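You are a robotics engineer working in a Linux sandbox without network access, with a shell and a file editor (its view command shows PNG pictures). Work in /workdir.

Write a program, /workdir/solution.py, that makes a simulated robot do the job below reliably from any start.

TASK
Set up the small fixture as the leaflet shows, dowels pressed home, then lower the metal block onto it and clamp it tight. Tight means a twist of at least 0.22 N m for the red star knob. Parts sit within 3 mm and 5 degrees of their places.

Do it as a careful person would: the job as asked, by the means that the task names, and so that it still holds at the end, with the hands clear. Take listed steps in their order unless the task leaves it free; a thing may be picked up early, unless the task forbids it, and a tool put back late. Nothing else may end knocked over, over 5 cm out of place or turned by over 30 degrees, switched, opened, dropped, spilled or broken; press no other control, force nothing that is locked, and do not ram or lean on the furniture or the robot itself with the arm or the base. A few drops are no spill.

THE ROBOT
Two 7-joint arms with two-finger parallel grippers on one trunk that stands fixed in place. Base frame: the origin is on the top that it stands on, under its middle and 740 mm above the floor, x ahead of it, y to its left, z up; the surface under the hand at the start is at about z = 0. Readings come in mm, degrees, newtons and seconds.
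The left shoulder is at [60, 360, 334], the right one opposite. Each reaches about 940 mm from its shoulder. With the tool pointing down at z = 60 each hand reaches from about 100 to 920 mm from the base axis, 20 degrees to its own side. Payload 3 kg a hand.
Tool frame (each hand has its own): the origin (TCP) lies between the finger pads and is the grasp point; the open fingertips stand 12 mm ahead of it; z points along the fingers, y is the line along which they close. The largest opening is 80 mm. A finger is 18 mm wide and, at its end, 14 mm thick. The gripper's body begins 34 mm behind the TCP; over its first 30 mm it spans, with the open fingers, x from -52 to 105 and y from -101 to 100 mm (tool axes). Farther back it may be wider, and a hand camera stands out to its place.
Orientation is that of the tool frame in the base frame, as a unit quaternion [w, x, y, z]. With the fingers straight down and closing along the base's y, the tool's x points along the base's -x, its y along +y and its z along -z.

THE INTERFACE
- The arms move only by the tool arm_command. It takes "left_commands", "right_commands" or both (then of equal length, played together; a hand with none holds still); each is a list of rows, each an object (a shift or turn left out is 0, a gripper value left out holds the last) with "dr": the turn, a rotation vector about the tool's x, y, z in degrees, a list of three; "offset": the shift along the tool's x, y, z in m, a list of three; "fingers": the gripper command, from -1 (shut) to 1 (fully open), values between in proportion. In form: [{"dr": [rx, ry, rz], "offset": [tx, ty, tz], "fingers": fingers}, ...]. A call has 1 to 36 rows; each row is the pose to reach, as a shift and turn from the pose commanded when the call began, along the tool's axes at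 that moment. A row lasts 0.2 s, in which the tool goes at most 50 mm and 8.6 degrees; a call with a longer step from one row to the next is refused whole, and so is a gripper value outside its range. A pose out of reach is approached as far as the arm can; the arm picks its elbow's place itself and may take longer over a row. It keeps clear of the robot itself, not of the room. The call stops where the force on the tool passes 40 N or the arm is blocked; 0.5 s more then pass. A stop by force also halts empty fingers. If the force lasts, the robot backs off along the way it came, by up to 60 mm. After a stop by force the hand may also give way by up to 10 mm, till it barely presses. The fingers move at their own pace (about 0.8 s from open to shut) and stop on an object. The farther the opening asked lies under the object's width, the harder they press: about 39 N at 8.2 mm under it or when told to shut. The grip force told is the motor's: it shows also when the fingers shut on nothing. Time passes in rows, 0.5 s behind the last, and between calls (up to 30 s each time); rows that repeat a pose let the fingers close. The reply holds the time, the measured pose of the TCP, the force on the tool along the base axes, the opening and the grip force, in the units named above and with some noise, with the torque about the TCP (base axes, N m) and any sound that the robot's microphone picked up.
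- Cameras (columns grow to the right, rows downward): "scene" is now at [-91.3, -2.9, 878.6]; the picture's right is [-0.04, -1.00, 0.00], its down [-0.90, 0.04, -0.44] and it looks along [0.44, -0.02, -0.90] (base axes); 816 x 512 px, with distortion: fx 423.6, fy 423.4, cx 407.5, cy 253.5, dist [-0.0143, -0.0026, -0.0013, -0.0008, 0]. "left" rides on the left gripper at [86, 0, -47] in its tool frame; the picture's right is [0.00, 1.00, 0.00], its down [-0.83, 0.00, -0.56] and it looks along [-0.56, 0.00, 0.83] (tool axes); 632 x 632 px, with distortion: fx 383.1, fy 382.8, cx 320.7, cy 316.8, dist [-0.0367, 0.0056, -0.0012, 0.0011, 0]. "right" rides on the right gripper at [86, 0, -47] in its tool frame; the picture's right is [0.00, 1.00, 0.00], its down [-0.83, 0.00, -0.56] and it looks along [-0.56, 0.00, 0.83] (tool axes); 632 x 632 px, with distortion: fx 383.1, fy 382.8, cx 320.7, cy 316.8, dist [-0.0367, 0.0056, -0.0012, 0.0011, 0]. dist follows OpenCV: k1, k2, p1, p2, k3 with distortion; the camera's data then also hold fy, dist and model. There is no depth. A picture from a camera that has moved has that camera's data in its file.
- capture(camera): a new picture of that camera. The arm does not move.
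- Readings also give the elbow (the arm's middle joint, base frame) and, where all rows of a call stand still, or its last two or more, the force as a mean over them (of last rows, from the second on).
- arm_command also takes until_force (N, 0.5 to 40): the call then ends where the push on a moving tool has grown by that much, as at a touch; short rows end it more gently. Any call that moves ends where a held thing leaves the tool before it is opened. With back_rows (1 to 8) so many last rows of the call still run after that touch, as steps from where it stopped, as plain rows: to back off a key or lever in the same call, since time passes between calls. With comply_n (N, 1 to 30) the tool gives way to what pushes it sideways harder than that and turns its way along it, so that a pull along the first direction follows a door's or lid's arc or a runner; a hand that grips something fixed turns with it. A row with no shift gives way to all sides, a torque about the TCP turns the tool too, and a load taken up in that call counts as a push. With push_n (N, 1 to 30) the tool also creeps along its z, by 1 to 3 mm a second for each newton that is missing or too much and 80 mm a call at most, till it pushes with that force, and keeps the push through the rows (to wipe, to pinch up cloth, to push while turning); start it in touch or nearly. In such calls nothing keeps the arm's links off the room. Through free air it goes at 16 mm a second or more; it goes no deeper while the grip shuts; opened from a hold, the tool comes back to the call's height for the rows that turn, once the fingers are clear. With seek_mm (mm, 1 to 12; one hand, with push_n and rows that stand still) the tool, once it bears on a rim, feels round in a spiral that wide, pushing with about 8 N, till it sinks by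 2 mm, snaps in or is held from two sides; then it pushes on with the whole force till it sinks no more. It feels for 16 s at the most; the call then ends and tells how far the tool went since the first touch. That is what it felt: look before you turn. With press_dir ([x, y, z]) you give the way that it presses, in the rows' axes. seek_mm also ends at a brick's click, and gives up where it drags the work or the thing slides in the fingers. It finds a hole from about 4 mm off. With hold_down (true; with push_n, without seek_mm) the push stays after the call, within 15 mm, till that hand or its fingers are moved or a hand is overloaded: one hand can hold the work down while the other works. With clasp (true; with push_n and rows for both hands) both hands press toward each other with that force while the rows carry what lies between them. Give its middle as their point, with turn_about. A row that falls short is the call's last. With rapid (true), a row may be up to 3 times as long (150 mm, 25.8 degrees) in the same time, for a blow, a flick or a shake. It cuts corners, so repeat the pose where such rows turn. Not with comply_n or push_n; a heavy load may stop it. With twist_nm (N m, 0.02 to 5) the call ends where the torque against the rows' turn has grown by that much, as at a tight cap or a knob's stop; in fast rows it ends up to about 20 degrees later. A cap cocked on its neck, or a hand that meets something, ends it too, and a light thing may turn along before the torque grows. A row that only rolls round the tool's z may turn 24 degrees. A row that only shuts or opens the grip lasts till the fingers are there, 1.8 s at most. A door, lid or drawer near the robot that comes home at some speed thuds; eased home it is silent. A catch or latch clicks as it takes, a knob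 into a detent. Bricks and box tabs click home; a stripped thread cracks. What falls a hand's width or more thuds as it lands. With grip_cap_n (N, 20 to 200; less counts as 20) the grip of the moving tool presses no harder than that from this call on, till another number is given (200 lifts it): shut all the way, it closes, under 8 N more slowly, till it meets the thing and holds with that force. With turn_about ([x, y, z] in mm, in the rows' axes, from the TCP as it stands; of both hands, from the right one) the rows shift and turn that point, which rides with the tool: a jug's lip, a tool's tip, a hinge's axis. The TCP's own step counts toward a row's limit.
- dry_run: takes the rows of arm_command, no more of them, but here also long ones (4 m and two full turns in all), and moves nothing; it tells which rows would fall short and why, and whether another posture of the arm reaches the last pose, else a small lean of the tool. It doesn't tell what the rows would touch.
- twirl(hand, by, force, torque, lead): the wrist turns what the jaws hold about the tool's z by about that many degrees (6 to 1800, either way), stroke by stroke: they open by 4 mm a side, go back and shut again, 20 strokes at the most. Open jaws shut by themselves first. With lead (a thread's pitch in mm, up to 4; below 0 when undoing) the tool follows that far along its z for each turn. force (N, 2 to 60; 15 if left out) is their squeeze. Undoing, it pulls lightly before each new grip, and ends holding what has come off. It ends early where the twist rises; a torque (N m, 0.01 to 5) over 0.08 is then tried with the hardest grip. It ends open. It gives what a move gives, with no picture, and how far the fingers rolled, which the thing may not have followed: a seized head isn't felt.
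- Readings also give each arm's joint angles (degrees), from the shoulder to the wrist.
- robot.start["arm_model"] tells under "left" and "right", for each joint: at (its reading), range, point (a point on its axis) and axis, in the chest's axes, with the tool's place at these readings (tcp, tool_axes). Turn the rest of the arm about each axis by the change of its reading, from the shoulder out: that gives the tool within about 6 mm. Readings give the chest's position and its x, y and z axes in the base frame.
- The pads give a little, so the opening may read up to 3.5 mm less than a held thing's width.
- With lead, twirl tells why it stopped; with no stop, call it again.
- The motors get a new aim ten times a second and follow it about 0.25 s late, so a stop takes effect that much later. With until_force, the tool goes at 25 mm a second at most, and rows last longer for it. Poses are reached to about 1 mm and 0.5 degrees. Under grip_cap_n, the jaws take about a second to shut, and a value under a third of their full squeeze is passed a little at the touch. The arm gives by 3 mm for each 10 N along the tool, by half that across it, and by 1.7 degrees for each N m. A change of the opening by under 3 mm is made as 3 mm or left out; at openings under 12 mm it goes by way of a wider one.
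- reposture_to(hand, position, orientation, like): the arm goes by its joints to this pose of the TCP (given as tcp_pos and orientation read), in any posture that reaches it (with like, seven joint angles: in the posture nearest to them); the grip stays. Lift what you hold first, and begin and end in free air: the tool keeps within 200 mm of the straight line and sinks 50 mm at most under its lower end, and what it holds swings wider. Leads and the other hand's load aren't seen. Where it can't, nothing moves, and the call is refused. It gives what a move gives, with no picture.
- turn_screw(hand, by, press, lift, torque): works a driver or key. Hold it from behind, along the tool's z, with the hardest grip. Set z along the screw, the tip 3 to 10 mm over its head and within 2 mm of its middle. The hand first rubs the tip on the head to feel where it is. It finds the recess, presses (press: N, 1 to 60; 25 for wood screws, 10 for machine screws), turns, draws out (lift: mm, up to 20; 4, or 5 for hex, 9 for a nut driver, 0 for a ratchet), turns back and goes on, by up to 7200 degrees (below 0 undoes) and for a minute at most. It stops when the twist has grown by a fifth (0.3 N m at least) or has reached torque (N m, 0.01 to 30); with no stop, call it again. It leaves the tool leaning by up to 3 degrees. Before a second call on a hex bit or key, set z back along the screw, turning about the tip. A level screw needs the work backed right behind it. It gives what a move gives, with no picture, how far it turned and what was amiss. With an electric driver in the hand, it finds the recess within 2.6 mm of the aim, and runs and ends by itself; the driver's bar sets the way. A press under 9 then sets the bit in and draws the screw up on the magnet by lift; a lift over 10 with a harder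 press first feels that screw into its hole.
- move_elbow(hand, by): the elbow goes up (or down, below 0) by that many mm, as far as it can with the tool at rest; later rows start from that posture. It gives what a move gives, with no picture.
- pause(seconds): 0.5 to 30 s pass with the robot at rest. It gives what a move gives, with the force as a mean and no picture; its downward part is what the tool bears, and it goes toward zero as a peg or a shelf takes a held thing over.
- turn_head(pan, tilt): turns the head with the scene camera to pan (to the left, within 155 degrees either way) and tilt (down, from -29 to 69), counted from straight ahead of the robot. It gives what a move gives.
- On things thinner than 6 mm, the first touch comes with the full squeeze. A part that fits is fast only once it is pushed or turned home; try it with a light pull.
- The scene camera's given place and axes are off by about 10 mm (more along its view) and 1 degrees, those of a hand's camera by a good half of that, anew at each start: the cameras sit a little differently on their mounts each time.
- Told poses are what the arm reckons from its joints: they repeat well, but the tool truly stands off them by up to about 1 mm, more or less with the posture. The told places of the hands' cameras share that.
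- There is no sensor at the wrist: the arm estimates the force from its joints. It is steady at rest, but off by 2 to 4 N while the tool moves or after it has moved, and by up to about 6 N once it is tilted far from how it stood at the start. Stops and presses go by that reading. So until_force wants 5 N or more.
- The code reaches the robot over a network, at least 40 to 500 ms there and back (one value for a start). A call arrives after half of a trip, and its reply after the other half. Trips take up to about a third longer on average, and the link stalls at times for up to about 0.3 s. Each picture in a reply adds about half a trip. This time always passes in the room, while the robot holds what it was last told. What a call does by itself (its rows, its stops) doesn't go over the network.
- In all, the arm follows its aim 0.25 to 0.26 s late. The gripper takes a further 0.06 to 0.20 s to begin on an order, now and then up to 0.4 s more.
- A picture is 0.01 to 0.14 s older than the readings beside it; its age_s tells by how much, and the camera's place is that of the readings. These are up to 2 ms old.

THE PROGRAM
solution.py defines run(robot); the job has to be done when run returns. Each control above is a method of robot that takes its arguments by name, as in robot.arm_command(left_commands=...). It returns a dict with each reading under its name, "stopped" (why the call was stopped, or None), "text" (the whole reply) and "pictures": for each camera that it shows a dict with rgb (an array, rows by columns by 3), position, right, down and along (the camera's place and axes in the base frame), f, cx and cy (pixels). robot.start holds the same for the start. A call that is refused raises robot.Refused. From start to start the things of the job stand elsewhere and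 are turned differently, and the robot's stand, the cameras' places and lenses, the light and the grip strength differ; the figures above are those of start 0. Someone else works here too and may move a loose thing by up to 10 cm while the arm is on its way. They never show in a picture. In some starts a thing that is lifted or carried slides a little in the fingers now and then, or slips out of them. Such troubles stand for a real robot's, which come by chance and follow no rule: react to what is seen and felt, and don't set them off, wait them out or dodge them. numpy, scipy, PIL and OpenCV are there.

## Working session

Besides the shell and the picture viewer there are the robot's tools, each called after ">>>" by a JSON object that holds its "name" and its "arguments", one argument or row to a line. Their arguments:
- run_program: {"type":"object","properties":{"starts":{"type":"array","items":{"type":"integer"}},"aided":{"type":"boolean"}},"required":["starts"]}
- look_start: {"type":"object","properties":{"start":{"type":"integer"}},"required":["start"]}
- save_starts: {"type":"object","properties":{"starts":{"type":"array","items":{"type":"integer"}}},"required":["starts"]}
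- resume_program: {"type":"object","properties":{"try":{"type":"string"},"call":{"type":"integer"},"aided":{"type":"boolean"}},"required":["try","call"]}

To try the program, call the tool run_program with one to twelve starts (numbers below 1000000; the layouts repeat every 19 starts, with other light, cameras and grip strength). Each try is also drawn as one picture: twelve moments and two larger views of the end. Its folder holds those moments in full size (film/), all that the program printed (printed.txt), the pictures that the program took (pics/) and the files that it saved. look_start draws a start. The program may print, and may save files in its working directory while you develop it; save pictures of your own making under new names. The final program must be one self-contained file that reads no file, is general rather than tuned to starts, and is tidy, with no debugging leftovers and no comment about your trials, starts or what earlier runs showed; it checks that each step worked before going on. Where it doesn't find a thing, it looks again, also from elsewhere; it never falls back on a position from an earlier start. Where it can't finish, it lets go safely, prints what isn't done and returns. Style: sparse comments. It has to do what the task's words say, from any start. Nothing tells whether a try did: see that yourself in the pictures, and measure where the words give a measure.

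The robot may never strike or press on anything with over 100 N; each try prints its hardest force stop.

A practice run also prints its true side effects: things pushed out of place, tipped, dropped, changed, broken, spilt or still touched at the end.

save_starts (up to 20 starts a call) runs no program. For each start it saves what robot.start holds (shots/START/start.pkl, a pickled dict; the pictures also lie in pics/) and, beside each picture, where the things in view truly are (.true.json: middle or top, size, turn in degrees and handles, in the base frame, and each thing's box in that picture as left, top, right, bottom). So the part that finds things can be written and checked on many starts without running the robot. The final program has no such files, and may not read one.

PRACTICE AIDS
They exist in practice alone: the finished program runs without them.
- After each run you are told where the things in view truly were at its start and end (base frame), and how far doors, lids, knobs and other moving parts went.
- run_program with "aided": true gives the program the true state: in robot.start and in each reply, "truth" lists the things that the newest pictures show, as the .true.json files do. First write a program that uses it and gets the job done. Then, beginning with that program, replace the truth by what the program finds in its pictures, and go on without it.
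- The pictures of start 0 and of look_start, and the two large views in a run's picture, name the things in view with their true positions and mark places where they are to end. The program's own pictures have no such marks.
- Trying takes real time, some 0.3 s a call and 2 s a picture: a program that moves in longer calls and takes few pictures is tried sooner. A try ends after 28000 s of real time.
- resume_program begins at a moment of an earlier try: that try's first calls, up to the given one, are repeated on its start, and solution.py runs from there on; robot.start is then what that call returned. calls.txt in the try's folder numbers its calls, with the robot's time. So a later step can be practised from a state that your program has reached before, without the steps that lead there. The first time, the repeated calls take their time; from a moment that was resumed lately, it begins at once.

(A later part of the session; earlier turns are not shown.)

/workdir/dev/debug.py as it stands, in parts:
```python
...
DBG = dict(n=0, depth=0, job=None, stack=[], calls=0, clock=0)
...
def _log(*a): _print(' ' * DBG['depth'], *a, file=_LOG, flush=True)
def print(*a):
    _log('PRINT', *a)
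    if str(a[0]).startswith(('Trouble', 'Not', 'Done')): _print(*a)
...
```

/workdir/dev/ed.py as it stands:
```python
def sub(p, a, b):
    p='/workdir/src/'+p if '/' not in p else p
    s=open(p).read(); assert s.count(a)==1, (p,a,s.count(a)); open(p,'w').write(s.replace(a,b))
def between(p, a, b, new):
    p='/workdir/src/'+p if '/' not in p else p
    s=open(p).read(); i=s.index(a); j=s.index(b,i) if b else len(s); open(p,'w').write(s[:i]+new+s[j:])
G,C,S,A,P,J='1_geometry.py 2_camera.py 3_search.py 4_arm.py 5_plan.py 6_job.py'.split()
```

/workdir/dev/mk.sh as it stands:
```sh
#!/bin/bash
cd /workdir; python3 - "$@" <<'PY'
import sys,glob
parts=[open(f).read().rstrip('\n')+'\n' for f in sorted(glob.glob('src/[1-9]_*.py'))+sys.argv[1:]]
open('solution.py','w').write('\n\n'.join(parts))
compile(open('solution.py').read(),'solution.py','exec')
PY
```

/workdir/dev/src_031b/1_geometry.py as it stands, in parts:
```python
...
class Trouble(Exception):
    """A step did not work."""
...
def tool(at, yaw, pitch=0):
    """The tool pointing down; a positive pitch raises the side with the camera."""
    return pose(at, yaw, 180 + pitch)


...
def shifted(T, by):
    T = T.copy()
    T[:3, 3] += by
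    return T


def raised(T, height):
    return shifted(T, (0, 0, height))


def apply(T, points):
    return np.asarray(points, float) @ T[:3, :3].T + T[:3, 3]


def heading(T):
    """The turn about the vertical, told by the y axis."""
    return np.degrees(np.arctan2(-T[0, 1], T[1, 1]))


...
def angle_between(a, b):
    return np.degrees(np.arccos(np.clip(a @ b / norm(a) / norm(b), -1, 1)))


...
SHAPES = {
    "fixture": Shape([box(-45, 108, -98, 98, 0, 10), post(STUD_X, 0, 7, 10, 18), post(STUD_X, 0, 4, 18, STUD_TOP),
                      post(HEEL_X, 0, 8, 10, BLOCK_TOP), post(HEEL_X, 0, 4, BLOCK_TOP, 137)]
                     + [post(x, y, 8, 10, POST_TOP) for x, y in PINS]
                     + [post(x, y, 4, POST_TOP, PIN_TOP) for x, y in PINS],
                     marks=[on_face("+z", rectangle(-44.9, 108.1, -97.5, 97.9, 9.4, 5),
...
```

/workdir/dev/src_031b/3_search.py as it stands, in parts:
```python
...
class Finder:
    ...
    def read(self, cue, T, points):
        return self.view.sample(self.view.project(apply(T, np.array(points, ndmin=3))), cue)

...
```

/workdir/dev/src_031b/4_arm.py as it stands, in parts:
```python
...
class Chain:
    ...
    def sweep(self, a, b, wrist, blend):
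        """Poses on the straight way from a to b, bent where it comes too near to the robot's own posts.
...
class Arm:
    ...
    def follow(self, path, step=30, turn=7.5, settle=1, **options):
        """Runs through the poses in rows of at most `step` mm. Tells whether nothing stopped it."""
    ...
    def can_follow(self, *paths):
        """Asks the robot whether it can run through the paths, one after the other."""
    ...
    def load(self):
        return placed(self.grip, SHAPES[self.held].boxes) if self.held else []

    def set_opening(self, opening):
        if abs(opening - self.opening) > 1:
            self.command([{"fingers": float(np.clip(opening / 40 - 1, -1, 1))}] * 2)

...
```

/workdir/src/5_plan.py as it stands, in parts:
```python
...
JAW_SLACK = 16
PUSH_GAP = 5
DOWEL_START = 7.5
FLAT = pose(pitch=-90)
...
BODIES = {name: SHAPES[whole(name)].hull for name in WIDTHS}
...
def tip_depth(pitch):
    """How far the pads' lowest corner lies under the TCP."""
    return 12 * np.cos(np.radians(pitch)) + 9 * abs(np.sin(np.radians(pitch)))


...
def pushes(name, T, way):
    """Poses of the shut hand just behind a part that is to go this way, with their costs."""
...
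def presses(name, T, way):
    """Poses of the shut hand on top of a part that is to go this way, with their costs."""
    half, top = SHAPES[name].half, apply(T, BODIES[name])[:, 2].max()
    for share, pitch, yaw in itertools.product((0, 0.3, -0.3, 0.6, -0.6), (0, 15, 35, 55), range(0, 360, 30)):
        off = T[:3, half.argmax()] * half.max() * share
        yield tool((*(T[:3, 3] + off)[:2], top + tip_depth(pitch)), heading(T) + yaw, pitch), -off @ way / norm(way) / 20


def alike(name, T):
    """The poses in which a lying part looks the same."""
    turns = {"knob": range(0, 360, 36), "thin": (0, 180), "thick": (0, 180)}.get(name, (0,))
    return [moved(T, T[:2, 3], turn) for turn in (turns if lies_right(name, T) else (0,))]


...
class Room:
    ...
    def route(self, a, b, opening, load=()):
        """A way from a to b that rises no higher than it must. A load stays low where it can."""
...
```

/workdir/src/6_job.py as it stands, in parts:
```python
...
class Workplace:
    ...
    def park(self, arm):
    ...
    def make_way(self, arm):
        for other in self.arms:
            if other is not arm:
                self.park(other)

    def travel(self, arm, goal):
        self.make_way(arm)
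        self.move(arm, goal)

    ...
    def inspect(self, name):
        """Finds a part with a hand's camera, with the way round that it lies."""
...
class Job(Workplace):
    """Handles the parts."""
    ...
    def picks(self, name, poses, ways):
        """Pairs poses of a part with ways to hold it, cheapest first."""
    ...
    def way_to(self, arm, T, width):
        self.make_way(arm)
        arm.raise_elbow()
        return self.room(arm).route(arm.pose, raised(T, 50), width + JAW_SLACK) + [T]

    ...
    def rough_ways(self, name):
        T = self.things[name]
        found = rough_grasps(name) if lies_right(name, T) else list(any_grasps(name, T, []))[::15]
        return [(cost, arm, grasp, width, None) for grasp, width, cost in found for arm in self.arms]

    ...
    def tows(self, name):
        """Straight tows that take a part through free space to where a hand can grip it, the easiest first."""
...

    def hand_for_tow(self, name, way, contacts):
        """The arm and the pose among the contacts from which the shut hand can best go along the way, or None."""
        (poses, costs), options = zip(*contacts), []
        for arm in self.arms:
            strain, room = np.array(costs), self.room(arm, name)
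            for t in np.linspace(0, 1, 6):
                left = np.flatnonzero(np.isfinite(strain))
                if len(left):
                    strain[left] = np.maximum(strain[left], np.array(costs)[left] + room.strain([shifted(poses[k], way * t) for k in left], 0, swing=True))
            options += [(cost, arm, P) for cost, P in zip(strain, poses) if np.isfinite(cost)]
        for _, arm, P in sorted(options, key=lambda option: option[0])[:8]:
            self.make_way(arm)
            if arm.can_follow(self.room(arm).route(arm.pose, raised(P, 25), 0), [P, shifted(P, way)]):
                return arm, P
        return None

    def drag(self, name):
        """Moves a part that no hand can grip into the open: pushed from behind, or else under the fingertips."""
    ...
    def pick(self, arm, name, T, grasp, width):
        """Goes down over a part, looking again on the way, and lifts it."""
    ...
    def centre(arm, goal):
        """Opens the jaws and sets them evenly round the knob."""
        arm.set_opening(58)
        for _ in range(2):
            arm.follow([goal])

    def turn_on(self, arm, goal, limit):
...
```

```bash
cd /workdir && echo /workdir/runs/031_start41/state_strap_419.st > dev/resume.txt && cat > dev/exp9.py <<'E'
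def _work9(self):
    st = pickle.load(open(open('/workdir/dev/resume.txt').read().strip(), 'rb'))
    self.things, self.members, self.scene_shift = st['things'], st['members'], st['scene_shift']
    for a, (m, f) in zip(self.arms, st['arms']): a.mount, a.fixture = m, f
    name = 'strap'; DBG['part'] = name
    self.inspect(name)
    for arm in self.arms: self.park(arm)
    T = self.things[name]
    for cost, place, arm, grasp, width, _ in self.picks(name, [T], self.rough_ways(name))[:90]:
        P = place @ grasp
        ok = arm.can_follow(self.way_to(arm, P, width))
        _log('OPT', ok, arm.side, round(cost, 1), 'w', width, 'x', round(grasp[0, 3]), 'yaw', round(heading(P)), 'pitch', round(angle_between(P[:3, 2], -Z)))
Job.work = _work9
E
dev/mk.sh dev/debug.py dev/exp9.py
```

```text
(no output)
```

>>> {"name": "resume_program", "arguments": {
  "try": "031_start41",
  "call": 419,
  "aided": true
}}

```text
start 41: the program ran to its end; ended at 849 s after 28 calls; force stops 0; side effects: none; picture: runs/032_start41/film.png
truly, at the start (base frame, mm): pallet plate middle [293.0, 187.0, 9.0], turned 180.0 degrees; metal block middle [339.0, -334.0, 29.0], turned 104.0 degrees; clamp strap middle [231.0, -277.0, 6.0], turned 8.0 degrees; thin dowel middle [220.0, 1.0, 6.0], turned 38.0 degrees; thick dowel middle [315.0, 24.0, 8.0], turned 113.0 degrees; leaflet middle [587.0, -58.0, 133.0], turned -81.0 degrees; dowel holder middle [415.0, 70.0, 8.0], turned -90.0 degrees
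truly, at the end (base frame, mm): pallet plate middle [325.0, -150.0, 59.0], turned -90.0 degrees; metal block middle [325.0, -150.0, 97.0], turned -90.0 degrees; clamp strap middle [231.0, -277.0, 6.0], turned 8.0 degrees
```

```bash
cd /workdir && grep -B1 OPT runs/032_start41/log.txt | cut -c1-220 | head -90
```

```text
 #10 t841 arm_co r [ 428.9 -619.4  399.3] f [-1.   0.7 -0.3] o 80.0 q [-44 -20   8 129   3  70 -38]  
 OPT True left 13.5 w 39 x 0 yaw -107 pitch 0
 OPT True left 14.1 w 39 x 0 yaw 73 pitch 0
 OPT True left 14.2 w 39 x 18 yaw -107 pitch 0
 OPT True left 14.6 w 39 x 18 yaw 73 pitch 0
 dry_run: right hand would fall short: row 17, 18, 19, 20 (row 17: joint 4 at its end (1 is at the shoulder); short by 7.0 mm and 1.0 degrees; no clear posture reaches the last pose from here; it does with the 
 OPT False right 14.7 w 24 x -34 yaw -82 pitch 20
 dry_run: right hand would fall short: row 18, 19 (row 18: joint 4 at its end (1 is at the shoulder); short by 28.0 mm and 2.0 degrees; another posture of the arm reaches the last pose)
 OPT False right 14.8 w 39 x -18 yaw 73 pitch 20
 dry_run: right hand would fall short: row 18, 19, 20 (row 18: joint 4 at its end (1 is at the shoulder); short by 43.0 mm and 4.0 degrees; no clear posture reaches the last pose from here; it does with the too
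 OPT False right 14.8 w 24 x -20 yaw -82 pitch 40
 OPT True right 15.3 w 48 x 0 yaw 58 pitch 20
 dry_run: right hand would fall short: row 18, 19, 20 (row 18: joint 4 at its end (1 is at the shoulder); short by 52.0 mm and 5.0 degrees; no clear posture reaches the last pose from here; it does with the too
 OPT False right 15.6 w 24 x -34 yaw -82 pitch 40
 dry_run: right hand would fall short: row 18, 19, 20 (row 18: the arm would meet the robot's body; short by 4.0 mm and 0.0 degrees; no clear posture reaches the last pose from here; it does with the tool turne
 OPT False right 15.7 w 39 x -18 yaw -57 pitch 40
 dry_run: right hand would fall short: row 18, 19 (row 18: joint 2, 4 at its end (1 is at the shoulder); short by 10.0 mm and 1.0 degrees; another posture of the arm reaches the last pose)
 OPT False right 16.0 w 48 x -18 yaw 58 pitch 20
 dry_run: left hand would fall short: row 33, 34, 35, 36 (row 33: the arm would meet the other arm; short by 21.0 mm and 1.0 degrees; no clear posture reaches the last pose from here)
 OPT False left 16.5 w 24 x -34 yaw -82 pitch 20
 dry_run: right hand would fall short: row 18, 19, 20 (row 18: joint 4 at its end (1 is at the shoulder); short by 50.0 mm and 3.0 degrees; no clear posture reaches the last pose from here; it does with the too
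 OPT False right 16.6 w 39 x -18 yaw -57 pitch 20
 dry_run: left hand would fall short: row 34 (row 34: the arm would meet the other arm; short by 10.0 mm and 0.0 degrees; another posture of the arm reaches the last pose)
 OPT False left 16.8 w 39 x -18 yaw -107 pitch 0
 dry_run: left hand would fall short: row 35, 36 (row 35: the arm would meet the robot's body; short by 20.0 mm and 0.0 degrees; no clear posture reaches the last pose from here; it does with the tool turned by
 OPT False left 17.4 w 39 x -18 yaw 73 pitch 0
 dry_run: left hand would fall short: row 34, 35, 36 (row 34: the arm would meet the other arm; short by 52.0 mm and 2.0 degrees; no clear posture reaches the last pose from here; it does with the tool turned b
 OPT False left 17.6 w 39 x -18 yaw -57 pitch 20
 OPT True left 17.9 w 48 x 0 yaw 58 pitch 20
 dry_run: left hand would fall short: row 34, 35 (row 34: the arm would meet the other arm; short by 22.0 mm and 1.0 degrees; another posture of the arm reaches the last pose)
 OPT False left 19.5 w 48 x -18 yaw 58 pitch 20
```

```bash
cd /workdir && awk '/def tows/,/def pick\(/' runs/031_start41/solution.py; grep -n "def pushes" -B3 -A22 src/5_plan.py | head -5
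```

```text
    def tows(self, name):
        """Straight tows that take a part through free space to where a hand can grip it, the easiest first."""
        T, room, rough, found = self.things[name], self.room(self.arms[0], name), self.rough_ways(name), []
        for bearing in heading(T) + np.arange(0, 360, 30):
            for length in range(10, 260, 10):
                way = pose(yaw=bearing)[:3, 0] * length
                if distance(near(room.points, T[:3, 3] + way, 120), boxes_of({name: raised(shifted(T, way), 4)})) < 2:
                    break
                if length % 30 == 10:
                    found += [(length / 60 + pick[0], way) for pick in self.picks(name, alike(name, shifted(T, way)), rough)[:1]]
        for _, way in sorted(found, key=lambda tow: tow[0])[:20]:
            if norm(way) > 20 and any(self.holds(name, shifted(T, way), rough, 2)):
                yield way

    def drag(self, name):
        """Tows a part that no hand can grip into the open, under the shut fingertips."""
        T, half = self.things[name], SHAPES[name].half
        top = apply(T, BODIES[name])[:, 2].max()
        spots = [T[:3, 3] + T[:3, half.argmax()] * half.max() * k for k in (0, 0.3, -0.3, 0.6, -0.6)]
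        for way in self.tows(name):
            poses = [tool((*spot[:2], top + tip_depth(pitch)), yaw, pitch) for spot in spots
                     for pitch in (0, 15, 35, 55) for yaw in heading(T) + np.arange(0, 360, 30)]
            options = []
            for arm in self.arms:
                room = self.room(arm, name)
                strain = np.max([room.strain([shifted(P, way * t) for P in poses], 0, swing=True) for t in np.linspace(0, 1, 6)], 0)
                options += [(cost - (P[:3, 3] - T[:3, 3]) @ way / norm(way) / 20, arm, P)
                            for cost, P in zip(strain, poses) if np.isfinite(cost)]
            for _, arm, P in sorted(options, key=lambda option: option[0])[:8]:
                self.make_way(arm)
                if arm.can_follow(self.room(arm).route(arm.pose, raised(P, 25), 0), [P, shifted(P, way)]):
                    arm.set_opening(0)
                    self.travel(arm, raised(P, 25))
                    arm.follow([raised(P, -4)], 2, until_force=6)
                    arm.follow([arm.pose] * 6 + [shifted(arm.pose, way)], 4, push_n=8, press_dir=(-P[2, :3]).tolist())
                    arm.follow([raised(arm.pose, 40)], 8)
                    self.things[name] = shifted(T, way)
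                    return
        raise Trouble(f"the {name} lies where no hand can get at it")

    def pick(self, arm, name, T, grasp, width):
112-    return [option[1:] for option in sorted(found.values(), key=lambda option: option[0])]
113-
114-
115:def pushes(name, T, way):
116-    """Poses of the shut hand just behind a part that is to go this way, with their costs."""
```

```bash
cd /workdir && PYTHONPATH=dev python3 - <<'E'
from ed import *
between(P,'def pushes(','def alike(','''def presses(name, T):
    """Poses of the shut hand on top of a part."""
    half, top = SHAPES[name].half, apply(T, BODIES[name])[:, 2].max()
    spots = [T[:3, 3] + T[:3, half.argmax()] * half.max() * share for share in (0, 0.3, -0.3, 0.6, -0.6)]
    return [tool((*spot[:2], top + tip_depth(pitch)), heading(T) + yaw, pitch)
            for spot in spots for pitch in (0, 15, 35, 55) for yaw in range(0, 360, 30)]


''')
sub(P,'PUSH_GAP = 5\n','')
between(J,'    def hand_for_tow(','    def pick(','''    def drag(self, name):
        """Tows a part that no hand can grip into the open, under the shut fingertips."""
        T = self.things[name]
        poses = presses(name, T)
        for way in self.tows(name):
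            options = []
            for arm in self.arms:
                room = self.room(arm, name)
                strain = np.max([room.strain([shifted(P, way * t) for P in poses], 0, swing=True) for t in np.linspace(0, 1, 6)], 0)
                options += [(cost - (P - T)[:3, 3] @ way / norm(way) / 20, arm, P) for cost, P in zip(strain, poses) if np.isfinite(cost)]
            for _, arm, P in sorted(options, key=lambda option: option[0])[:8]:
                self.make_way(arm)
                if arm.can_follow(self.room(arm).route(arm.pose, raised(P, 25), 0), [P, shifted(P, way)]):
                    arm.set_opening(0)
                    arm.tried.append(P)
                    self.travel(arm, raised(P, 25))
                    arm.follow([raised(P, -4)], 2, until_force=6)
                    arm.follow([arm.pose] * 6 + [shifted(arm.pose, way)], 4, push_n=8, press_dir=(-P[2, :3]).tolist())
                    arm.follow([raised(arm.pose, 40)], 8)
                    self.things[name] = shifted(T, way)
                    return
        raise Trouble(f"the {name} lies where no hand can get at it")

''')
E
dev/mk.sh dev/debug.py; (python3 dev/bench.py src 0 3 > /tmp/b03.txt 2>&1 &)
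```

```text
(no output)
```

>>> {"name": "resume_program", "arguments": {
  "try": "031_start41",
  "call": 419,
  "aided": true
}}

```text
start 41: the program ran to its end; ended at 1442 s after 258 calls; force stops 0; side effects: none; picture: runs/033_start41/film.png
truly, at the start (base frame, mm): pallet plate middle [293.0, 187.0, 9.0], turned 180.0 degrees; metal block middle [339.0, -334.0, 29.0], turned 104.0 degrees; clamp strap middle [231.0, -277.0, 6.0], turned 8.0 degrees; thin dowel middle [220.0, 1.0, 6.0], turned 38.0 degrees; thick dowel middle [315.0, 24.0, 8.0], turned 113.0 degrees; leaflet middle [587.0, -58.0, 133.0], turned -81.0 degrees; dowel holder middle [415.0, 70.0, 8.0], turned -90.0 degrees
truly, at the end (base frame, mm): pallet plate middle [325.0, -150.0, 59.0], turned -90.0 degrees; metal block middle [325.0, -150.0, 97.0], turned -90.0 degrees; clamp strap middle [380.0, -150.0, 132.0], turned -90.0 degrees; red star knob middle [387.0, -150.0, 150.0], turned -23.0 degrees
Done: the block is clamped.
```

```bash
cd /workdir && cat /tmp/b03.txt; grep -v "^ *#[0-9]* t.* arm_co .*xxx" runs/033_start41/log.txt | cut -c1-200 | head -150
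```

```text
0 plate:r15 thin:l7 thick:l7 block:r11 strap:DRAG100>r8 knob:r14(q6 -5) 90s
3 plate:r8 thin:shiftl81>r4 thick:shiftr94>l7 block:r8 strap:l19 22s
 > survey
  #2 t827 arm_co r [ 429.2 -617.5  400.7] f [-0.1  1.   0.8] o 66.0 q [-45 -20   9 129   3  70 -38]  
  pic 001 scene #3
  = ['knob']
 > mount strap
  > bring strap
   > inspect strap
    > survey
     pic 002 scene #4 ([231.0, -277.0, 6.0], 8.0, 0)
     = ['knob']
    #6 t832 arm_co r [ 429.2 -617.4  400.7] f [0.  1.  0.8] o 80.0 q [-45 -20   9 129   3  70 -38]  
    #8 t837 arm_co r [ 288.3 -311.9  118.1] f [-1.3  1.4 -0.4] o 80.0 q [-32  -1  31 159  22  65  11]  
    pic 003 right #9 ([231.0, -277.0, 6.0], 8.0, 0)
    <[ 230.4 -277.     6. ] y98.0>
   #11 t843 arm_co r [ 427.2 -619.9  399.5] f [-0.4 -1.2  1.7] o 80.0 q [-46 -20   9 129   3  70 -38]  
   dry_run: left hand would fall short: row 33, 34, 35, 36 (row 33: the arm would meet the other arm; short by 14.0 mm and 1.0 degrees; no clear posture reaches the last pose from here; it does with t
   dry_run: left hand would fall short: row 34, 35, 36 (row 34: the arm would meet the other arm; short by 59.0 mm and 6.0 degrees; no clear posture reaches the last pose from here; it does with the t
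   > carry_off strap generator
    dry_run: right hand would fall short: row 17, 18, 19, 20 (row 17: the arm would meet the robot's body; short by 25.0 mm and 2.0 degrees; no clear posture reaches the last pose from here; it does w
    dry_run: right hand would fall short: row 17, 18, 19, 20 (row 17: the arm would meet the robot's body; short by 25.0 mm and 2.0 degrees; no clear posture reaches the last pose from here; it does w
    dry_run: right hand would fall short: row 18, 19, 20 (row 18: joint 4 at its end (1 is at the shoulder); short by 52.0 mm and 4.0 degrees; no clear posture reaches the last pose from here; it does
    dry_run: right hand would fall short: row 17, 18, 19, 20 (row 17: joint 4 at its end (1 is at the shoulder); short by 7.0 mm and 1.0 degrees; no clear posture reaches the last pose from here; it d
    dry_run: right hand would fall short: row 18, 19 (row 18: joint 4 at its end (1 is at the shoulder); short by 28.0 mm and 2.0 degrees; another posture of the arm reaches the last pose)
    dry_run: right hand would fall short: row 17, 18, 19, 20 (row 17: joint 4 at its end (1 is at the shoulder); short by 23.0 mm and 2.0 degrees; no clear posture reaches the last pose from here; it 
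    dry_run: right hand would fall short: row 17, 18, 19, 20 (row 17: joint 4 at its end (1 is at the shoulder); short by 7.0 mm and 1.0 degrees; no clear posture reaches the last pose from here; it d
    dry_run: right hand would fall short: row 17, 18, 19, 20 (row 17: joint 4 at its end (1 is at the shoulder); short by 7.0 mm and 1.0 degrees; no clear posture reaches the last pose from here; it d
    dry_run: right hand would fall short: row 19, 20, 21 (row 19: joint 4 at its end (1 is at the shoulder); short by 60.0 mm and 5.0 degrees; no clear posture reaches the last pose from here; it does
    dry_run: right hand would fall short: row 20 (row 20: joint 2, 4 at its end (1 is at the shoulder); short by 60.0 mm and 0.0 degrees; another posture of the arm reaches the last pose)
    dry_run: right hand would fall short: row 18, 19, 20 (row 18: joint 4 at its end (1 is at the shoulder); short by 34.0 mm and 3.0 degrees; no clear posture reaches the last pose from here; it does
    dry_run: right hand would fall short: row 19, 20 (row 19: the arm would meet the robot's body; short by 16.0 mm and 0.0 degrees; no clear posture reaches the last pose from here; it does with the 
    dry_run: left hand would fall short: row 34, 35, 36 (row 34: the arm would meet the other arm; short by 31.0 mm and 3.0 degrees; no clear posture reaches the last pose from here; it does with the 
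    dry_run: left hand would fall short: row 34, 35, 36 (row 34: the arm would meet the other arm; short by 50.0 mm and 1.0 degrees; no clear posture reaches the last pose from here; it does with the 
    dry_run: left hand would fall short: row 34, 35, 36 (row 34: the arm would meet the other arm; short by 59.0 mm and 6.0 degrees; no clear posture reaches the last pose from here; it does with the 
    dry_run: left hand would fall short: row 33, 34, 35, 36 (row 33: the arm would meet the other arm; short by 14.0 mm and 1.0 degrees; no clear posture reaches the last pose from here; it does with 
    dry_run: left hand would fall short: row 33, 34, 35, 36 (row 33: the arm would meet the other arm; short by 14.0 mm and 1.0 degrees; no clear posture reaches the last pose from here; it does with 
    dry_run: left hand would fall short: row 33, 34, 35, 36 (row 33: the arm would meet the other arm; short by 19.0 mm and 1.0 degrees; no clear posture reaches the last pose from here)
    dry_run: left hand would fall short: row 34 (row 34: the arm would meet the other arm; short by 10.0 mm and 0.0 degrees; another posture of the arm reaches the last pose)
    dry_run: left hand would fall short: row 35, 36 (row 35: the arm would meet the robot's body; short by 17.0 mm and 0.0 degrees; no clear posture reaches the last pose from here; it does with the t
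    > pick left strap <[ 230.4 -277.     6. ] y98.0>
     #39 t888 arm_co l [428.3 617.6 399.2] f [ 1.  -0.9 -2.9] o 54.6 q [-28 -19  -6 129  -2  70 -33]  
     #41 t896 arm_co l [323.1  21.2 194.8] f [2.3 0.5 0.3] o 54.6 q [ 17  -8  36 149   8  38 -21]  
     #42 t901 arm_co l [ 229.4 -277.6   65.9] f [ 1.   0.5 -0.2] o 54.6 q [ 46  47  32  99 -34  44 -12]  
     pic 004 left #43 ([231.0, -277.0, 6.0], 8.0, 0)
     fit strap [ 1.4 -0.  -0. ] [-0.   0.  -0.8] q 0.69 at [ 231.8 -277.1    6. ]
     #44 t903 arm_co l [ 231.9 -277.1   34.6] f [-0.3  0.   0.5] o 54.6 q [ 47  50  31  98 -36  41 -12] {'until_force': 10} 
     #45 t905 arm_co l [ 231.6 -276.5   18.7] f [ 1.3 -0.7  0.4] o 54.6 q [ 48  52  30  97 -36  41 -12] {'until_force': 10} 
     #46 t906 arm_co l [ 231.8 -277.3   13.5] f [ 0.8  1.3 -1.6] o 54.6 q [ 48  53  29  97 -37  41 -12] {'until_force': 10} 
     pic 005 left #47 ([231.0, -277.0, 6.0], 8.0, 0)
     fit strap [-0.2 -0.6  0.3] [-0.   0.   0.1] q 0.76 at [ 231.5 -277.7    6.2]
     #48 t908 arm_co l [ 231.8 -277.4   13.6] f [2.  1.4 0.2] o 23.6 q [ 48  53  29  97 -37  41 -12]  
     #49 t909 arm_co l [ 231.9 -277.4   38.7] f [ 1.8 -1.9 -4.9] o 23.6 q [ 47  50  31  98 -35  42 -12]  
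     grip [ 0.3 -0.   7.6] [   0.    0. -100.]
    > put_down left <[160.  -80.   13.5] y128.0>
     #51 t917 arm_co l [160.5 -79.3  37.4] f [ 0.9 -1.5 -2.8] o 23.6 q [  12   42   55  139  -69   36 -108]  
     #52 t921 arm_co l [160.4 -80.4  13.8] f [ 1.  -0.3 -0.9] o 23.6 q [  16   44   51  137  -73   35 -105] {'until_force': 8} stopped in row 15 (left hand): TOUCH
     > let_go left
      #53 t922 arm_co l [160.5 -80.4  13.8] f [ 0.9  0.5 -0.4] o 33.6 q [  16   44   51  137  -73   35 -105]  
      #54 t924 arm_co l [160.5 -80.1  58.4] f [ 1.1  0.4 -4.5] o 33.6 q [   9   39   59  140  -65   36 -110]  
    = True
   > inspect strap
    > survey
     #55 t926 move_e l [160.6 -80.1  58.4] f [ 1.4  0.4 -1.1] o 33.6 q [  57   19   17  145  -18   18 -142] {'by': 400} left hand out of reach, approached as far as the arm can: row 1
     #57 t934 arm_co l [487.2 312.2 271.9] f [ 1.5 -1.7 -3. ] o 33.6 q [ 17 -16 -11 145  -4  51 -86]  
     #58 t940 arm_co l [428.8 618.5 399. ] f [ 1.7  0.6 -2.6] o 33.6 q [-13 -21 -20 129  -7  70 -29]  
     #59 t941 repost l [428.6 618.3 399.5] f [-0.4 -0.3  0.7] o 33.6 q [-23 -20 -10 129  -4  70 -32]  
     #60 t942 repost l [428.8 618.1 399.9] f [ 0.5 -1.1 -1.8] o 33.6 q [-34 -20  -1 129   0  70 -35]  
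     pic 006 scene #61 ([162.0, -83.0, 6.0], -142.0, 0)
     = ['knob']
    #63 t944 arm_co l [428.8 618.  399.9] f [ 0.4 -1.  -1.8] o 80.0 q [-34 -20  -1 129   0  70 -35]  
    #65 t952 arm_co l [296.    1.3 200. ] f [ 2.  -0.3  1.4] o 80.0 q [  6   0  45 138  21  59  37]  
    #66 t955 arm_co l [196.2 -80.2 132.3] f [ 1.5  0.3 -0.7] o 80.0 q [ 13  19  51 136  16  46  52]  
    pic 007 left #67 ([162.0, -83.0, 6.0], -142.0, 0)
    <[163.3 -82.1   6.1] y-52.7>
   > pick left strap <[163.3 -82.1   6.1] y-52.7>
    #70 t959 arm_co l [196.2 -80.2 132.4] f [ 1.4  0.4 -0.7] o 40.0 q [ 13  19  51 136  16  46  52]  
    #72 t965 arm_co l [221.2 -65.9 132.1] f [ 1.1 -0.7 -1.6] o 40.0 q [  2  16  65 144 -33  34 -51]  
    #73 t969 arm_co l [163.  -81.5  65. ] f [ 2.6 -0.2 -1.3] o 40.0 q [   7   45   63  134  -52   50 -123]  
    pic 008 left #74 ([162.0, -83.0, 6.0], -142.0, 0)
    fit strap [-1.4 -0.8  0.2] [-0.  -0.  -0.1] q 0.99 at [162.  -82.8   6.3]
    #75 t971 arm_co l [162.7 -82.6  37.4] f [ 2.6  1.5 -0.1] o 40.0 q [  11   48   59  133  -55   48 -121] {'until_force': 10} 
    #76 t973 arm_co l [161.1 -83.4  20.9] f [ 2.7  0.3 -0.6] o 40.0 q [  13   50   56  132  -57   46 -120] {'until_force': 10} 
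    #77 t974 arm_co l [162.7 -82.7  15.2] f [ 1.2 -0.3 -1.7] o 40.0 q [  13   50   55  132  -58   46 -120] {'until_force': 10} 
    pic 009 left #78 ([162.0, -83.0, 6.0], -142.0, 0)
    fit strap [-0.4  0.4  0.5] [-0. -0.  0.] q 0.88 at [161.6 -82.4   6.7]
    #79 t976 arm_co l [162.8 -82.6  15.1] f [2.1 1.1 0.5] o 23.6 q [  14   50   55  131  -57   46 -120]  
    #80 t977 arm_co l [162.6 -83.1  39.5] f [ 0.5 -0.1 -7.2] o 23.6 q [  11   48   59  133  -54   48 -122]  
    grip [1.5 0.  8.7] [-20.9  -0.  -97.8]
   = (left, <[ 55.   0. 132.] y-0.0>)
  > lower left <[ 55.   0. 132.] y-0.0>
   #81 t979 move_e l [162.5 -82.8  40.2] f [ 2.   0.5 -4.9] o 23.6 q [  60   24   14  137   -3   31 -156] {'by': 400} left hand out of reach, approached as far as the arm can: row 1
   #83 t984 arm_co l [ 381.  -150.   197.5] f [ 1.7  0.2 -4.6] o 23.6 q [  50   22    6  109    9   57 -130]  
   > watch left
    pic 010 left #84 ([381.0, -150.0, 185.0], -90.0, 0)
    PRINT watch 0.89
    fit fixture+plate+thin+thick+block [-0.  -0.7  0.2] [ 0.  -0.2 -0. ] q 0.86 at [ 325.6 -150.5    0.3]
    = <[ 325.6 -150.5    0.3] y-0.4>
    grip [ 2.   0.5 11.7] [-21.3  -0.4 -97.7]
   #85 t987 arm_co l [ 380.9 -149.9  188.6] f [ 0.5 -0.1 -2.1] o 23.6 q [  49   23    6  108    9   56 -130] {'until_force': 12} 
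   #86 t988 arm_co l [ 381.  -150.9  182.9] f [ 0.8  1.1 -2.5] o 23.6 q [  50   23    6  109    8   56 -130] {'until_force': 12} 
   #87 t989 arm_co l [ 381.1 -151.2  180. ] f [ 0.9 -0.4 -3.8] o 23.6 q [  49   24    7  108    9   56 -130] {'until_force': 12} 
   #88 t994 arm_co l [ 380.3 -150.2  151.8] f [ 2.4 -1.4 -1.9] o 23.6 q [  49   26    7  110    9   52 -130] {'until_force': 10} stopped in row 24 (left hand): TOUCH
   PRINT short 7.5
   #89 t997 arm_co l [ 380.2 -150.1  201.4] f [ 3.2 -1.4 -3.8] o 23.6 q [  48   22    8  108    8   58 -129]  
   > watch left
    pic 011 left #90 ([380.0, -150.0, 189.0], -90.0, 0)
    PRINT watch 0.89
    fit fixture+plate+thin+thick+block [ 0.1 -0.7  0.4] [ 0.  -0.2 -0.1] q 0.84 at [ 325.7 -150.5    0.4]
    = <[ 325.7 -150.5    0.4] y-0.4>
    grip [ 2.1  0.6 11.4] [-21.2  -0.5 -97.7]
   #91 t999 arm_co l [ 380.7 -150.4  189.2] f [ 2.1  0.9 -2.2] o 23.6 q [  48   23    8  108    8   56 -130] {'until_force': 12} 
   #92 t1001 arm_co l [ 381.1 -150.8  182.3] f [ 3.  -1.1 -2.3] o 23.6 q [  48   23    8  109    8   56 -129] {'until_force': 12} 
   #93 t1002 arm_co l [ 381.3 -149.8  179.8] f [ 2.  -1.  -3.6] o 23.6 q [  48   24    8  109    8   55 -130] {'until_force': 12} 
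   #94 t1004 arm_co l [ 380.5 -150.2  174.8] f [ 2.   0.8 -3.4] o 23.6 q [  48   24    8  109    8   55 -130] {'until_force': 10} stopped in row 7 (left hand): TOUCH
   PRINT short 30.6
   #95 t1008 arm_co l [ 380.  -150.   144.7] f [ 0.8  1.  -1.9] o 23.6 q [  48   27    8  110    8   51 -130] {'push_n': 8, 'seek_mm': 4, 'press_dir': [0.20895498485615852, 0.007328698430365353, 0.977
   #96 t1009 arm_co l [ 380.2 -150.2  144.7] f [-0.8  3.8  4.7] o 23.6 q [  48   27    8  110    8   51 -130] {'until_force': 10} 
   PRINT short 0.5
   = <[ 55.   0. 132.] y-0.0>
  > let_go left
   #97 t1011 arm_co l [ 380.1 -150.2  144.8] f [0.5 0.3 0.3] o 33.6 q [  48   27    8  110    8   51 -130]  
   #98 t1012 arm_co l [ 380.6 -150.6  187. ] f [ 2.1 -0.3 -1.6] o 33.6 q [  47   23    9  109    8   56 -129]  
  > confirm left strap <[ 55.   0. 132.] y-0.0>
   pic 012 left #99 ([380.0, -150.0, 132.0], -90.0, 0)
   PRINT check strap [-0.1  0.3 -0.1] 0.3 0.94
 > mount knob
  > bring knob
   > inspect knob
    > survey
     #101 t1020 arm_co l [468.5 492.2 369. ] f [ 2.3 -2.5 -2.3] o 33.6 q [  0 -24 -17 137  -6  65 -46]  
     #102 t1023 arm_co l [429.2 618.3 400.5] f [ 0.5 -1.3 -1.2] o 33.6 q [-11 -21 -21 129  -8  71 -28]  
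     #103 t1024 repost l [429.1 618.3 400.3] f [ 2.2 -0.7 -0.9] o 33.6 q [-22 -20 -12 129  -4  70 -32]  
     #104 t1025 repost l [428.9 618.  400.1] f [ 2.2  0.6 -2.6] o 33.6 q [-34 -20  -1 129   0  70 -35]  
     pic 013 scene #105 ([172.0, -477.0, 12.0], 95.0, 0)
     = ['knob']
    > search knob
     #108 t1030 arm_co r [ 352.8 -329.6  295.3] f [-1.1  0.1 -1.2] o 80.0 q [-30 -27  32 145  12  89  -8]  
     pic 014 right #109 ([172.0, -477.0, 12.0], 95.0, 0)
    #112 t1036 arm_co r [ 205.4 -536.9  124.8] f [-1.1  1.2  1.1] o 80.0 q [-58   0   5 156   5  69   3]  
    pic 015 right #113 ([172.0, -477.0, 12.0], 95.0, 0)
    <[ 171.2 -477.2   11.5] y5.9>
   #115 t1041 arm_co r [ 428.7 -618.4  399.3] f [-1.8 -0.7  1.5] o 80.0 q [-46 -20  10 129   3  70 -38]  
   > carry_off knob generator
    dry_run: right hand would fall short: row 16, 17, 18 (row 16: joint 2, 4 at its end (1 is at the shoulder); short by 50.0 mm and 1.0 degrees; another posture of the arm reaches the last pose)
    dry_run: right hand would fall short: row 16, 17, 18 (row 16: joint 4 at its end (1 is at the shoulder); short by 50.0 mm and 5.0 degrees; another posture of the arm reaches the last pose)
    > pick right knob <[ 171.2 -477.2   11.5] y5.9>
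     #124 t1051 arm_co r [ 428.6 -618.3  399.7] f [-0.5 -1.4  1.1] o 54.0 q [-46 -20  10 129   3  70 -38]  
     #126 t1058 arm_co r [ 172.1 -476.2   66.9] f [ 0.5  0.4 -0.4] o 54.0 q [-87 -75 110 173  72  78 -76]  
     pic 016 right #127 ([172.0, -477.0, 12.0], 95.0, 0)
     fit knob [1.1 0.4 0. ] [ 0. -0. -0.] q 0.92 at [ 172.3 -476.8   11.5]
     #128 t1060 arm_co r [ 172.8 -476.5   39.5] f [-0.9  0.4  0. ] o 54.0 q [-91 -74 117 170  77  75 -76] {'until_force': 10} 
```

```bash
cd /workdir && sed -n 150,400p runs/033_start41/log.txt | cut -c1-190 | grep -v "arm_co.*o 3[5-8]\.[0-9] q" | head -120
```

```text
     #128 t1060 arm_co r [ 172.8 -476.5   39.5] f [-0.9  0.4  0. ] o 54.0 q [-91 -74 117 170  77  75 -76] {'until_force': 10} 
     #129 t1062 arm_co r [ 172.2 -476.9   22.7] f [0.2 0.  0.6] o 54.0 q [-93 -75 121 168  81  75 -77] {'until_force': 10} 
     #130 t1063 arm_co r [ 172.2 -476.8   17. ] f [-1.3  1.5  0.1] o 54.0 q [-93 -75 122 168  82  74 -76] {'until_force': 10} 
     pic 017 right #131 ([172.0, -477.0, 12.0], 95.0, 0)
     fit knob [ 0.2 -0.2  0. ] [-0.  0. -0.] q 0.90 at [ 172.5 -477.    11.5]
     grip [-3.2  0.   4.3] [ 57.1   0.  -82.1]
    > put_down right <[ 480.  -400.    17.5] y-36.1>
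     #134 t1067 move_e r [ 172.  -476.8   42.2] f [0.5 0.4 0.1] o 37.8 q [-107  -42  114  174   54   44  -62] {'by': 400} right hand out of reach, approached as far as the arm can: row 1
     > let_go right
      #138 t1077 arm_co r [ 480.4 -400.3   17.6] f [-0.6  0.1  0.8] o 47.8 q [-133  -56  123  122   59   80  -16]  
      #139 t1079 arm_co r [ 480.2 -400.9   59.7] f [-1.5  1.2 -0.3] o 47.8 q [-130  -51  118  124   55   83  -14]  
    = True
   > inspect knob
    > survey
     #140 t1081 move_e r [ 480.  -401.1   59.8] f [-0.6  0.5  0.2] o 47.8 q [-154  -32  143  127   35   67   -1] {'by': 400} right hand out of reach, approached as far as the arm can: row 1
     #142 t1085 arm_co r [ 430.  -616.9  400.4] f [-1.4  0.7  0.1] o 47.8 q [-144   41  123  127  -34   81   -6]  
     #143 t1086 move_e r [ 429.8 -616.9  400.4] f [-0.6  0.8  0.8] o 47.8 q [-161   29  134  128  -22   74  -17] {'by': 400} right hand out of reach, approached as far as the arm can: row 1
     #144 t1087 repost r [ 441.4 -606.1  316.6] f [-0.6 -0.1  1. ] o 47.8 q [-142   22  114  128  -19   74  -19]  
     #145 t1089 repost r [ 437.6 -599.4  258.9] f [0.1 0.3 1.1] o 47.8 q [-124   17   95  128  -17   74  -21]  
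     #146 t1090 repost r [ 428.4 -602.6  233.8] f [ 0.8 -0.6  1.2] o 47.8 q [-104    7   73  129  -11   72  -26]  
     #147 t1091 repost r [ 424.3 -613.   244.3] f [-0.2  1.1  0.1] o 47.8 q [-82   1  50 129  -9  72 -28]  
     #148 t1093 repost r [ 426.9 -620.6  283.8] f [-0.7  0.2  0. ] o 47.8 q [-67  -5  34 129  -6  71 -29]  
     #149 t1094 repost r [ 429.9 -622.2  340.7] f [-1.4 -0.3  1.4] o 47.8 q [-53 -13  19 129  -3  70 -32]  
     #150 t1095 repost r [ 429.1 -618.2  399.6] f [ 0.3 -1.5  0.4] o 47.8 q [-35 -20   0 129   0  70 -35]  
     pic 018 scene #151 ([480.0, -400.0, 12.0], 53.0, 0)
     = []
    #153 t1097 arm_co r [ 429.1 -618.2  399.5] f [ 0.4 -1.3  0.4] o 79.8 q [-35 -19   0 129   0  70 -35]  
    #155 t1101 arm_co r [ 497.1 -429.5  139.3] f [-1.2  0.4  0.3] o 79.8 q [-29  13  12 133  21  59  29]  
    pic 019 right #156 ([480.0, -400.0, 12.0], 53.0, 0)
    <[ 479.3 -401.1   11.5] y35.2>
   > pick right knob <[ 479.3 -401.1   11.5] y-144.8>
    #159 t1104 arm_co r [ 497.1 -429.5  139.4] f [-1.3  0.4  0.3] o 53.8 q [-29  13  12 133  21  59  29]  
    #161 t1109 arm_co r [ 488.  -414.4  104. ] f [-1.2 -0.4  1.1] o 53.8 q [-30   8  22 150  -8  22 -85]  
    #162 t1115 arm_co r [ 479.5 -401.    65.7] f [-0.3 -0.9  0.9] o 53.8 q [ -51   19   38  149  -37   19 -194]  
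    pic 020 right #163 ([480.0, -400.0, 12.0], 53.0, 0)
    fit knob [-1.   0.2 -0. ] [0. 0. 0.] q 1.00 at [ 478.3 -400.9   11.5]
    #164 t1117 arm_co r [ 477.8 -400.6   37.2] f [ 0.2 -1.4  2. ] o 53.8 q [ -45   24   31  148  -45   17 -188] {'until_force': 10} 
    #165 t1119 arm_co r [ 478.1 -401.3   20.9] f [ 0.1 -0.8  0.5] o 53.8 q [ -42   27   27  146  -48   16 -185] {'until_force': 10} 
    #166 t1120 arm_co r [ 478.3 -400.7   15.3] f [-1.3 -1.   0.5] o 53.8 q [ -41   27   25  145  -51   15 -184] {'until_force': 10} 
    pic 021 right #167 ([480.0, -400.0, 12.0], 53.0, 0)
    fit knob [-1.7 -1.1  0.1] [ 0. -0. -0.] q 0.85 at [ 476.6 -402.    11.6]
    grip [-0.   0.   3.8] [  -0.    0. -100.]
   = (right, <[ 62.    0.  149.5] y180.0>)
  > lower right <[ 62.    0.  149.5] y180.0>
   > watch right
    pic 022 right #172 ([388.0, -149.0, 194.0], 18.0, 0)
    PRINT watch 0.91
    fit fixture+plate+thin+thick+block+strap [-0.2  0.1  0.1] [ 0.1 -0.2  0.1] q 0.85 at [ 324.1 -150.6   -0.1]
    = <[ 324.1 -150.6   -0.1] y0.4>
    grip [-0.4  0.3  3.5] [   1.7   -0.  -100. ]
   PRINT short 19.4
   > watch right
    pic 023 right #178 ([389.0, -150.0, 195.0], 18.0, 1)
    PRINT watch 0.91
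    fit fixture+plate+thin+thick+block+strap [-0.2  0.2  0.4] [ 0.1 -0.3  0.1] q 0.89 at [ 324.1 -150.4    0.3]
    = <[ 324.1 -150.4    0.3] y0.4>
    grip [-0.1 -0.3  2.9] [  -0.8   -0.1 -100. ]
   PRINT short 8.3
   = <[ 62.    0.  157.8] y180.0>
  > let_go right
   #183 t1146 arm_co r [ 385.9 -150.3  161.3] f [-1.1 -0.5  1.4] o 48.4 q [ -31  -20   70  156   34   36 -172]  
   #184 t1148 arm_co r [ 385.4 -150.4  206.4] f [-1.4 -0.2  0.3] o 48.4 q [ -24  -29   60  155   35   46 -173]  
  > confirm right knob <[ 62.    0.  157.8] y180.0>
   pic 024 right #185 ([387.0, -150.0, 157.0], 18.0, 0)
   PRINT check knob [-0.4  0.5 -0.6] 0.1 1.0
  > tighten
   #187 t1155 arm_co r [ 447.  -547.8  377.7] f [-0.1  0.   1.7] o 48.4 q [-85 -37  50 134  28  74 -81]  
   #188 t1157 arm_co r [ 429.4 -618.5  399.8] f [-0.7  0.1  1.7] o 48.4 q [-97 -34  52 128  27  76 -58]  
   #189 t1158 repost r [ 428.8 -618.4  400.1] f [-1.   0.4  1.3] o 48.4 q [-79 -24  37 128  18  74 -51]  
   #190 t1160 repost r [ 428.4 -617.9  399.9] f [-0.7 -0.5  2.1] o 48.4 q [-63 -20  24 128  12  73 -46]  
   #191 t1161 repost r [ 428.3 -618.2  399.6] f [-0.6 -0.3  0.7] o 48.4 q [-53 -20  15 128   7  72 -42]  
   #192 t1162 repost r [ 428.9 -617.9  399.9] f [ 0.2 -0.6  1.4] o 48.4 q [-35 -19   0 129   0  70 -35]  
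   #194 t1164 arm_co l [428.4 618.2 400. ] f [ 2.2  0.2 -1.3] o 57.6 q [-34 -20  -1 129   0  70 -35]  
   #196 t1171 arm_co l [390.3 -65.2 221.4] f [ 1.   1.9 -1.4] o 57.6 q [ -3  12  56 127 -14  47  62]  
   #197 t1173 arm_co l [ 386.5 -150.4  189.5] f [ 1.1 -0.3  0.5] o 57.6 q [ 13  28  48 113 -27  50  75]  
   pic 025 left #198 ([387.0, -150.0, 157.0], 18.0, 0)
   PRINT check knob [-0.4  0.1  3.6] 0.1 0.9
   #199 t1176 arm_co l [ 388.7 -150.3  157.7] f [-2.  -0.4  0. ] o 57.6 q [ 14  32  46 113 -31  47  77] {'until_force': 12} 
   #200 t1177 arm_co l [ 387.1 -150.7  157.8] f [ 0.8 -0.1  0.5] o 57.6 q [ 15  32  46 113 -31  48  78]  
   #201 t1178 arm_co l [ 387.9 -149.7  157.4] f [ 1.2 -0.9 -0.2] o 57.6 q [ 14  32  46 114 -31  47  77]  
   #202 t1224 twirl l [ 387.  -149.7  155.7] f [ 1.7 -0.5 -1.2] o 58.4 q [   9   36   52  113  -36   50 -100] {'by': 720, 'force': 20, 'torque': 0.22, 'lead': 1.25} fingers rolled: 720.0 | s
   #203 t1228 arm_co l [ 388.1 -149.8  157.1] f [ 1.4 -2.   0.5] o 58.4 q [  -9   85   91  109  -86   89 -209]  left hand out of reach, approached as far as the arm can: row 18 (row 18: join
   #204 t1228 arm_co l [ 387.9 -149.7  156.8] f [ 1.4 -1.4 -0.4] o 58.4 q [  -9   85   91  109  -85   89 -209]  left hand out of reach, approached as far as the arm can: row 1 (row 1: joint 
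   #205 t1292 twirl l [ 387.1 -149.6  153.7] f [1.2 0.5 0.3] o 56.5 q [ 13  33  47 114 -32  47 -50] {'by': 720, 'force': 20, 'torque': 0.22, 'lead': 1.25} fingers rolled: 720.0 | strokes: 6
   #206 t1294 arm_co l [ 387.1 -149.6  153.7] f [1.2 0.4 0.3] o 56.5 q [ 13  33  47 114 -32  47 -50]  
   #207 t1298 arm_co l [ 387.4 -150.7  157.4] f [ 1.9 -0.6 -1.2] o 56.5 q [ 35  25  24 114 -14  44  67]  
   #208 t1299 arm_co l [ 387.3 -150.7  157.3] f [ 1.8 -0.7 -1.2] o 56.5 q [ 35  25  24 114 -14  44  67]  
   #209 t1344 twirl l [ 386.8 -149.8  155.4] f [ 0.6 -1.1 -1.1] o 58.4 q [  13   33   47  113  -32   48 -103] {'by': 720, 'force': 20, 'torque': 0.22, 'lead': 1.25} fingers rolled: 720.0 | s
   #210 t1348 arm_co l [ 388.1 -150.1  157.2] f [ 0.1  1.2 -1.5] o 58.4 q [  -9   84   90  108  -84   88 -209]  left hand out of reach, approached as far as the arm can: row 18 (row 18: join
   #211 t1349 arm_co l [ 387.8 -149.9  157.2] f [-0.3  1.1 -1. ] o 58.4 q [  -9   84   90  108  -84   88 -209]  left hand out of reach, approached as far as the arm can: row 1 (row 1: joint 
   #212 t1372 twirl l [ 387.2 -149.4  156.4] f [ 2.3 -0.1  0. ] o 55.3 q [ -8  64  78 110 -68  71 -38] {'by': 720, 'force': 20, 'torque': 0.22, 'lead': 1.25} fingers rolled: 2.0 | strokes: 2
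   #213 t1373 arm_co l [ 387.2 -149.4  156.4] f [ 2.3 -0.2  0. ] o 58.3 q [ -8  64  78 110 -68  71 -38]  
   #214 t1378 arm_co l [ 387.5 -150.4  157.4] f [ 0.8 -0.9 -2.1] o 58.3 q [ -2  49  67 111 -54  60  90]  
   #215 t1379 arm_co l [ 387.5 -150.4  157.4] f [ 1.6 -1.2 -0.7] o 58.3 q [ -2  49  67 111 -54  59  90]  
   #216 t1380 pause r [ 428.7 -618.2  400. ] f [-2.  -0.1  1.1] o 48.4 q [-35 -19   0 129   0  70 -35] {'seconds': 1} 
   PRINT twists -10 [33. 23.  6. 34. 50. 27. 39. 38. 39. 71. 60.]
   #229 t1400 arm_co l [ 387.6 -150.4  157.7] f [ 0.8 -1.  -1.7] o 58.2 q [ -4  52  70 110 -57  62  69]  
   #230 t1401 arm_co l [ 387.8 -150.   157.3] f [-0.9 -0.9 -2.5] o 58.2 q [ -2  49  68 111 -54  60  90]  
   #231 t1402 arm_co l [ 387.8 -150.1  157.3] f [-1.  -0.9 -2.5] o 58.2 q [ -2  49  68 111 -54  60  90]  
   #232 t1403 arm_co l [ 387.4 -151.   157.4] f [ 1.   0.  -2.1] o 58.2 q [ -2  50  68 111 -54  60  90]  
   #233 t1404 arm_co l [ 387.9 -150.   158.6] f [-0.3 -0.1 -1.6] o 58.2 q [ -2  49  68 111 -54  60  90]  
   #234 t1405 pause r [ 428.7 -618.2  400. ] f [-2.  -0.2  1. ] o 48.4 q [-35 -19   0 129   0  70 -35] {'seconds': 1} 
   PRINT twists -4 [ 32.   4.  20. -16.  29.  49.  59.  49.  55.  48.  58.  66.  86.]
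   #249 t1425 arm_co l [ 388.4 -150.5  158.5] f [ 1.2 -1.3 -0.1] o 58.1 q [ -4  52  70 111 -58  62  66]  
   #250 t1427 arm_co l [ 387.5 -150.3  157.3] f [ 1.9 -1.  -3.6] o 58.1 q [ -2  49  67 111 -54  60  90]  
   #251 t1428 arm_co l [ 387.6 -150.3  157.3] f [ 1.9 -1.  -3.6] o 58.1 q [ -2  49  67 111 -54  60  90]  
   #252 t1430 arm_co l [ 387.7 -149.5  201.7] f [ 0.6 -1.5 -2.5] o 58.1 q [ -5  46  72 110 -50  64  88]  
   > confirm left knob <[ 62.    0.  149.5] y-0.0>
    pic 026 left #253 ([387.0, -150.0, 150.0], -23.0, 0)
    PRINT check knob [-0.6  0.1  1.4] 0.3 0.9
 #254 t1432 move_e l [ 387.9 -149.6  202.6] f [ 1.7 -0.5 -1.1] o 58.1 q [ 22  23  37 113 -18  50  69] {'by': 400} left hand out of reach, approached as far as the arm can: row 1
 #256 t1439 arm_co l [447.1 545.8 381.8] f [ 2.1 -1.8 -2.5] o 58.1 q [-15 -23 -10 135  -4  68 -23]  
 #257 t1441 arm_co l [427.8 618.2 399.6] f [ 1.4 -1.3 -1. ] o 58.1 q [-18 -20 -15 129  -6  70 -30]  
 #258 t1442 repost l [428.6 617.7 400.2] f [ 0.6  0.  -0.8] o 58.1 q [-35 -20   0 129   0  70 -35]  
 PRINT Done: the block is clamped.
```

```bash
cd /workdir && PYTHONPATH=dev python3 - <<'E'
from ed import *
sub(J,'''        """Opens the jaws and sets them evenly round the knob."""
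        arm.set_opening(58)
        for _ in range(2):
            arm.follow([goal])
''','''        """Opens the jaws, winds the wrist back and sets the jaws evenly round the knob."""
        arm.set_opening(58)
        arm.follow(arm.chain.sweep(arm.pose, goal, arm.joints[6], 1), turn=15)
        arm.follow([goal])
''')
E
grep -n "def follow" -A22 src/4_arm.py | head -5; python3 - <<'E'
import pickle
s=pickle.load(open('/workdir/shots/3/start.pkl','rb'))
for k in ('left','right'): print(s['arm_model'][k]['range'], s['arm_model'][k]['axis'][0], s['arm_model'][k]['axis'][6])
E
```

```text
119:    def follow(self, path, step=30, turn=7.5, settle=1, **options):
120-        """Runs through the poses in rows of at most `step` mm. Tells whether nothing stopped it."""
121-        poses, last = [], self.pose
122-        for T in path:
123-            v = untwist(inv(last) @ T)
[[-164.0, 164.0], [-99.0, 99.0], [-164.0, 164.0], [6.0, 174.0], [-164.0, 164.0], [-33.0, 179.0], [-209.0, 119.0]] [0.0, 0.0, -1.0] [0.0002, -0.0004, 1.0]
[[-164.0, 164.0], [-99.0, 99.0], [-164.0, 164.0], [6.0, 174.0], [-164.0, 164.0], [-33.0, 179.0], [-209.0, 119.0]] [0.0, 0.0, 1.0] [0.0006, -0.0002, -1.0]
```

```bash
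cd /workdir && PYTHONPATH=dev python3 - <<'E'
from ed import *
sub(J,'arm.joints[6], 1), turn=15)','arm.joints[6], 1))')
E
dev/mk.sh dev/debug.py
```

```text
(no output)
```

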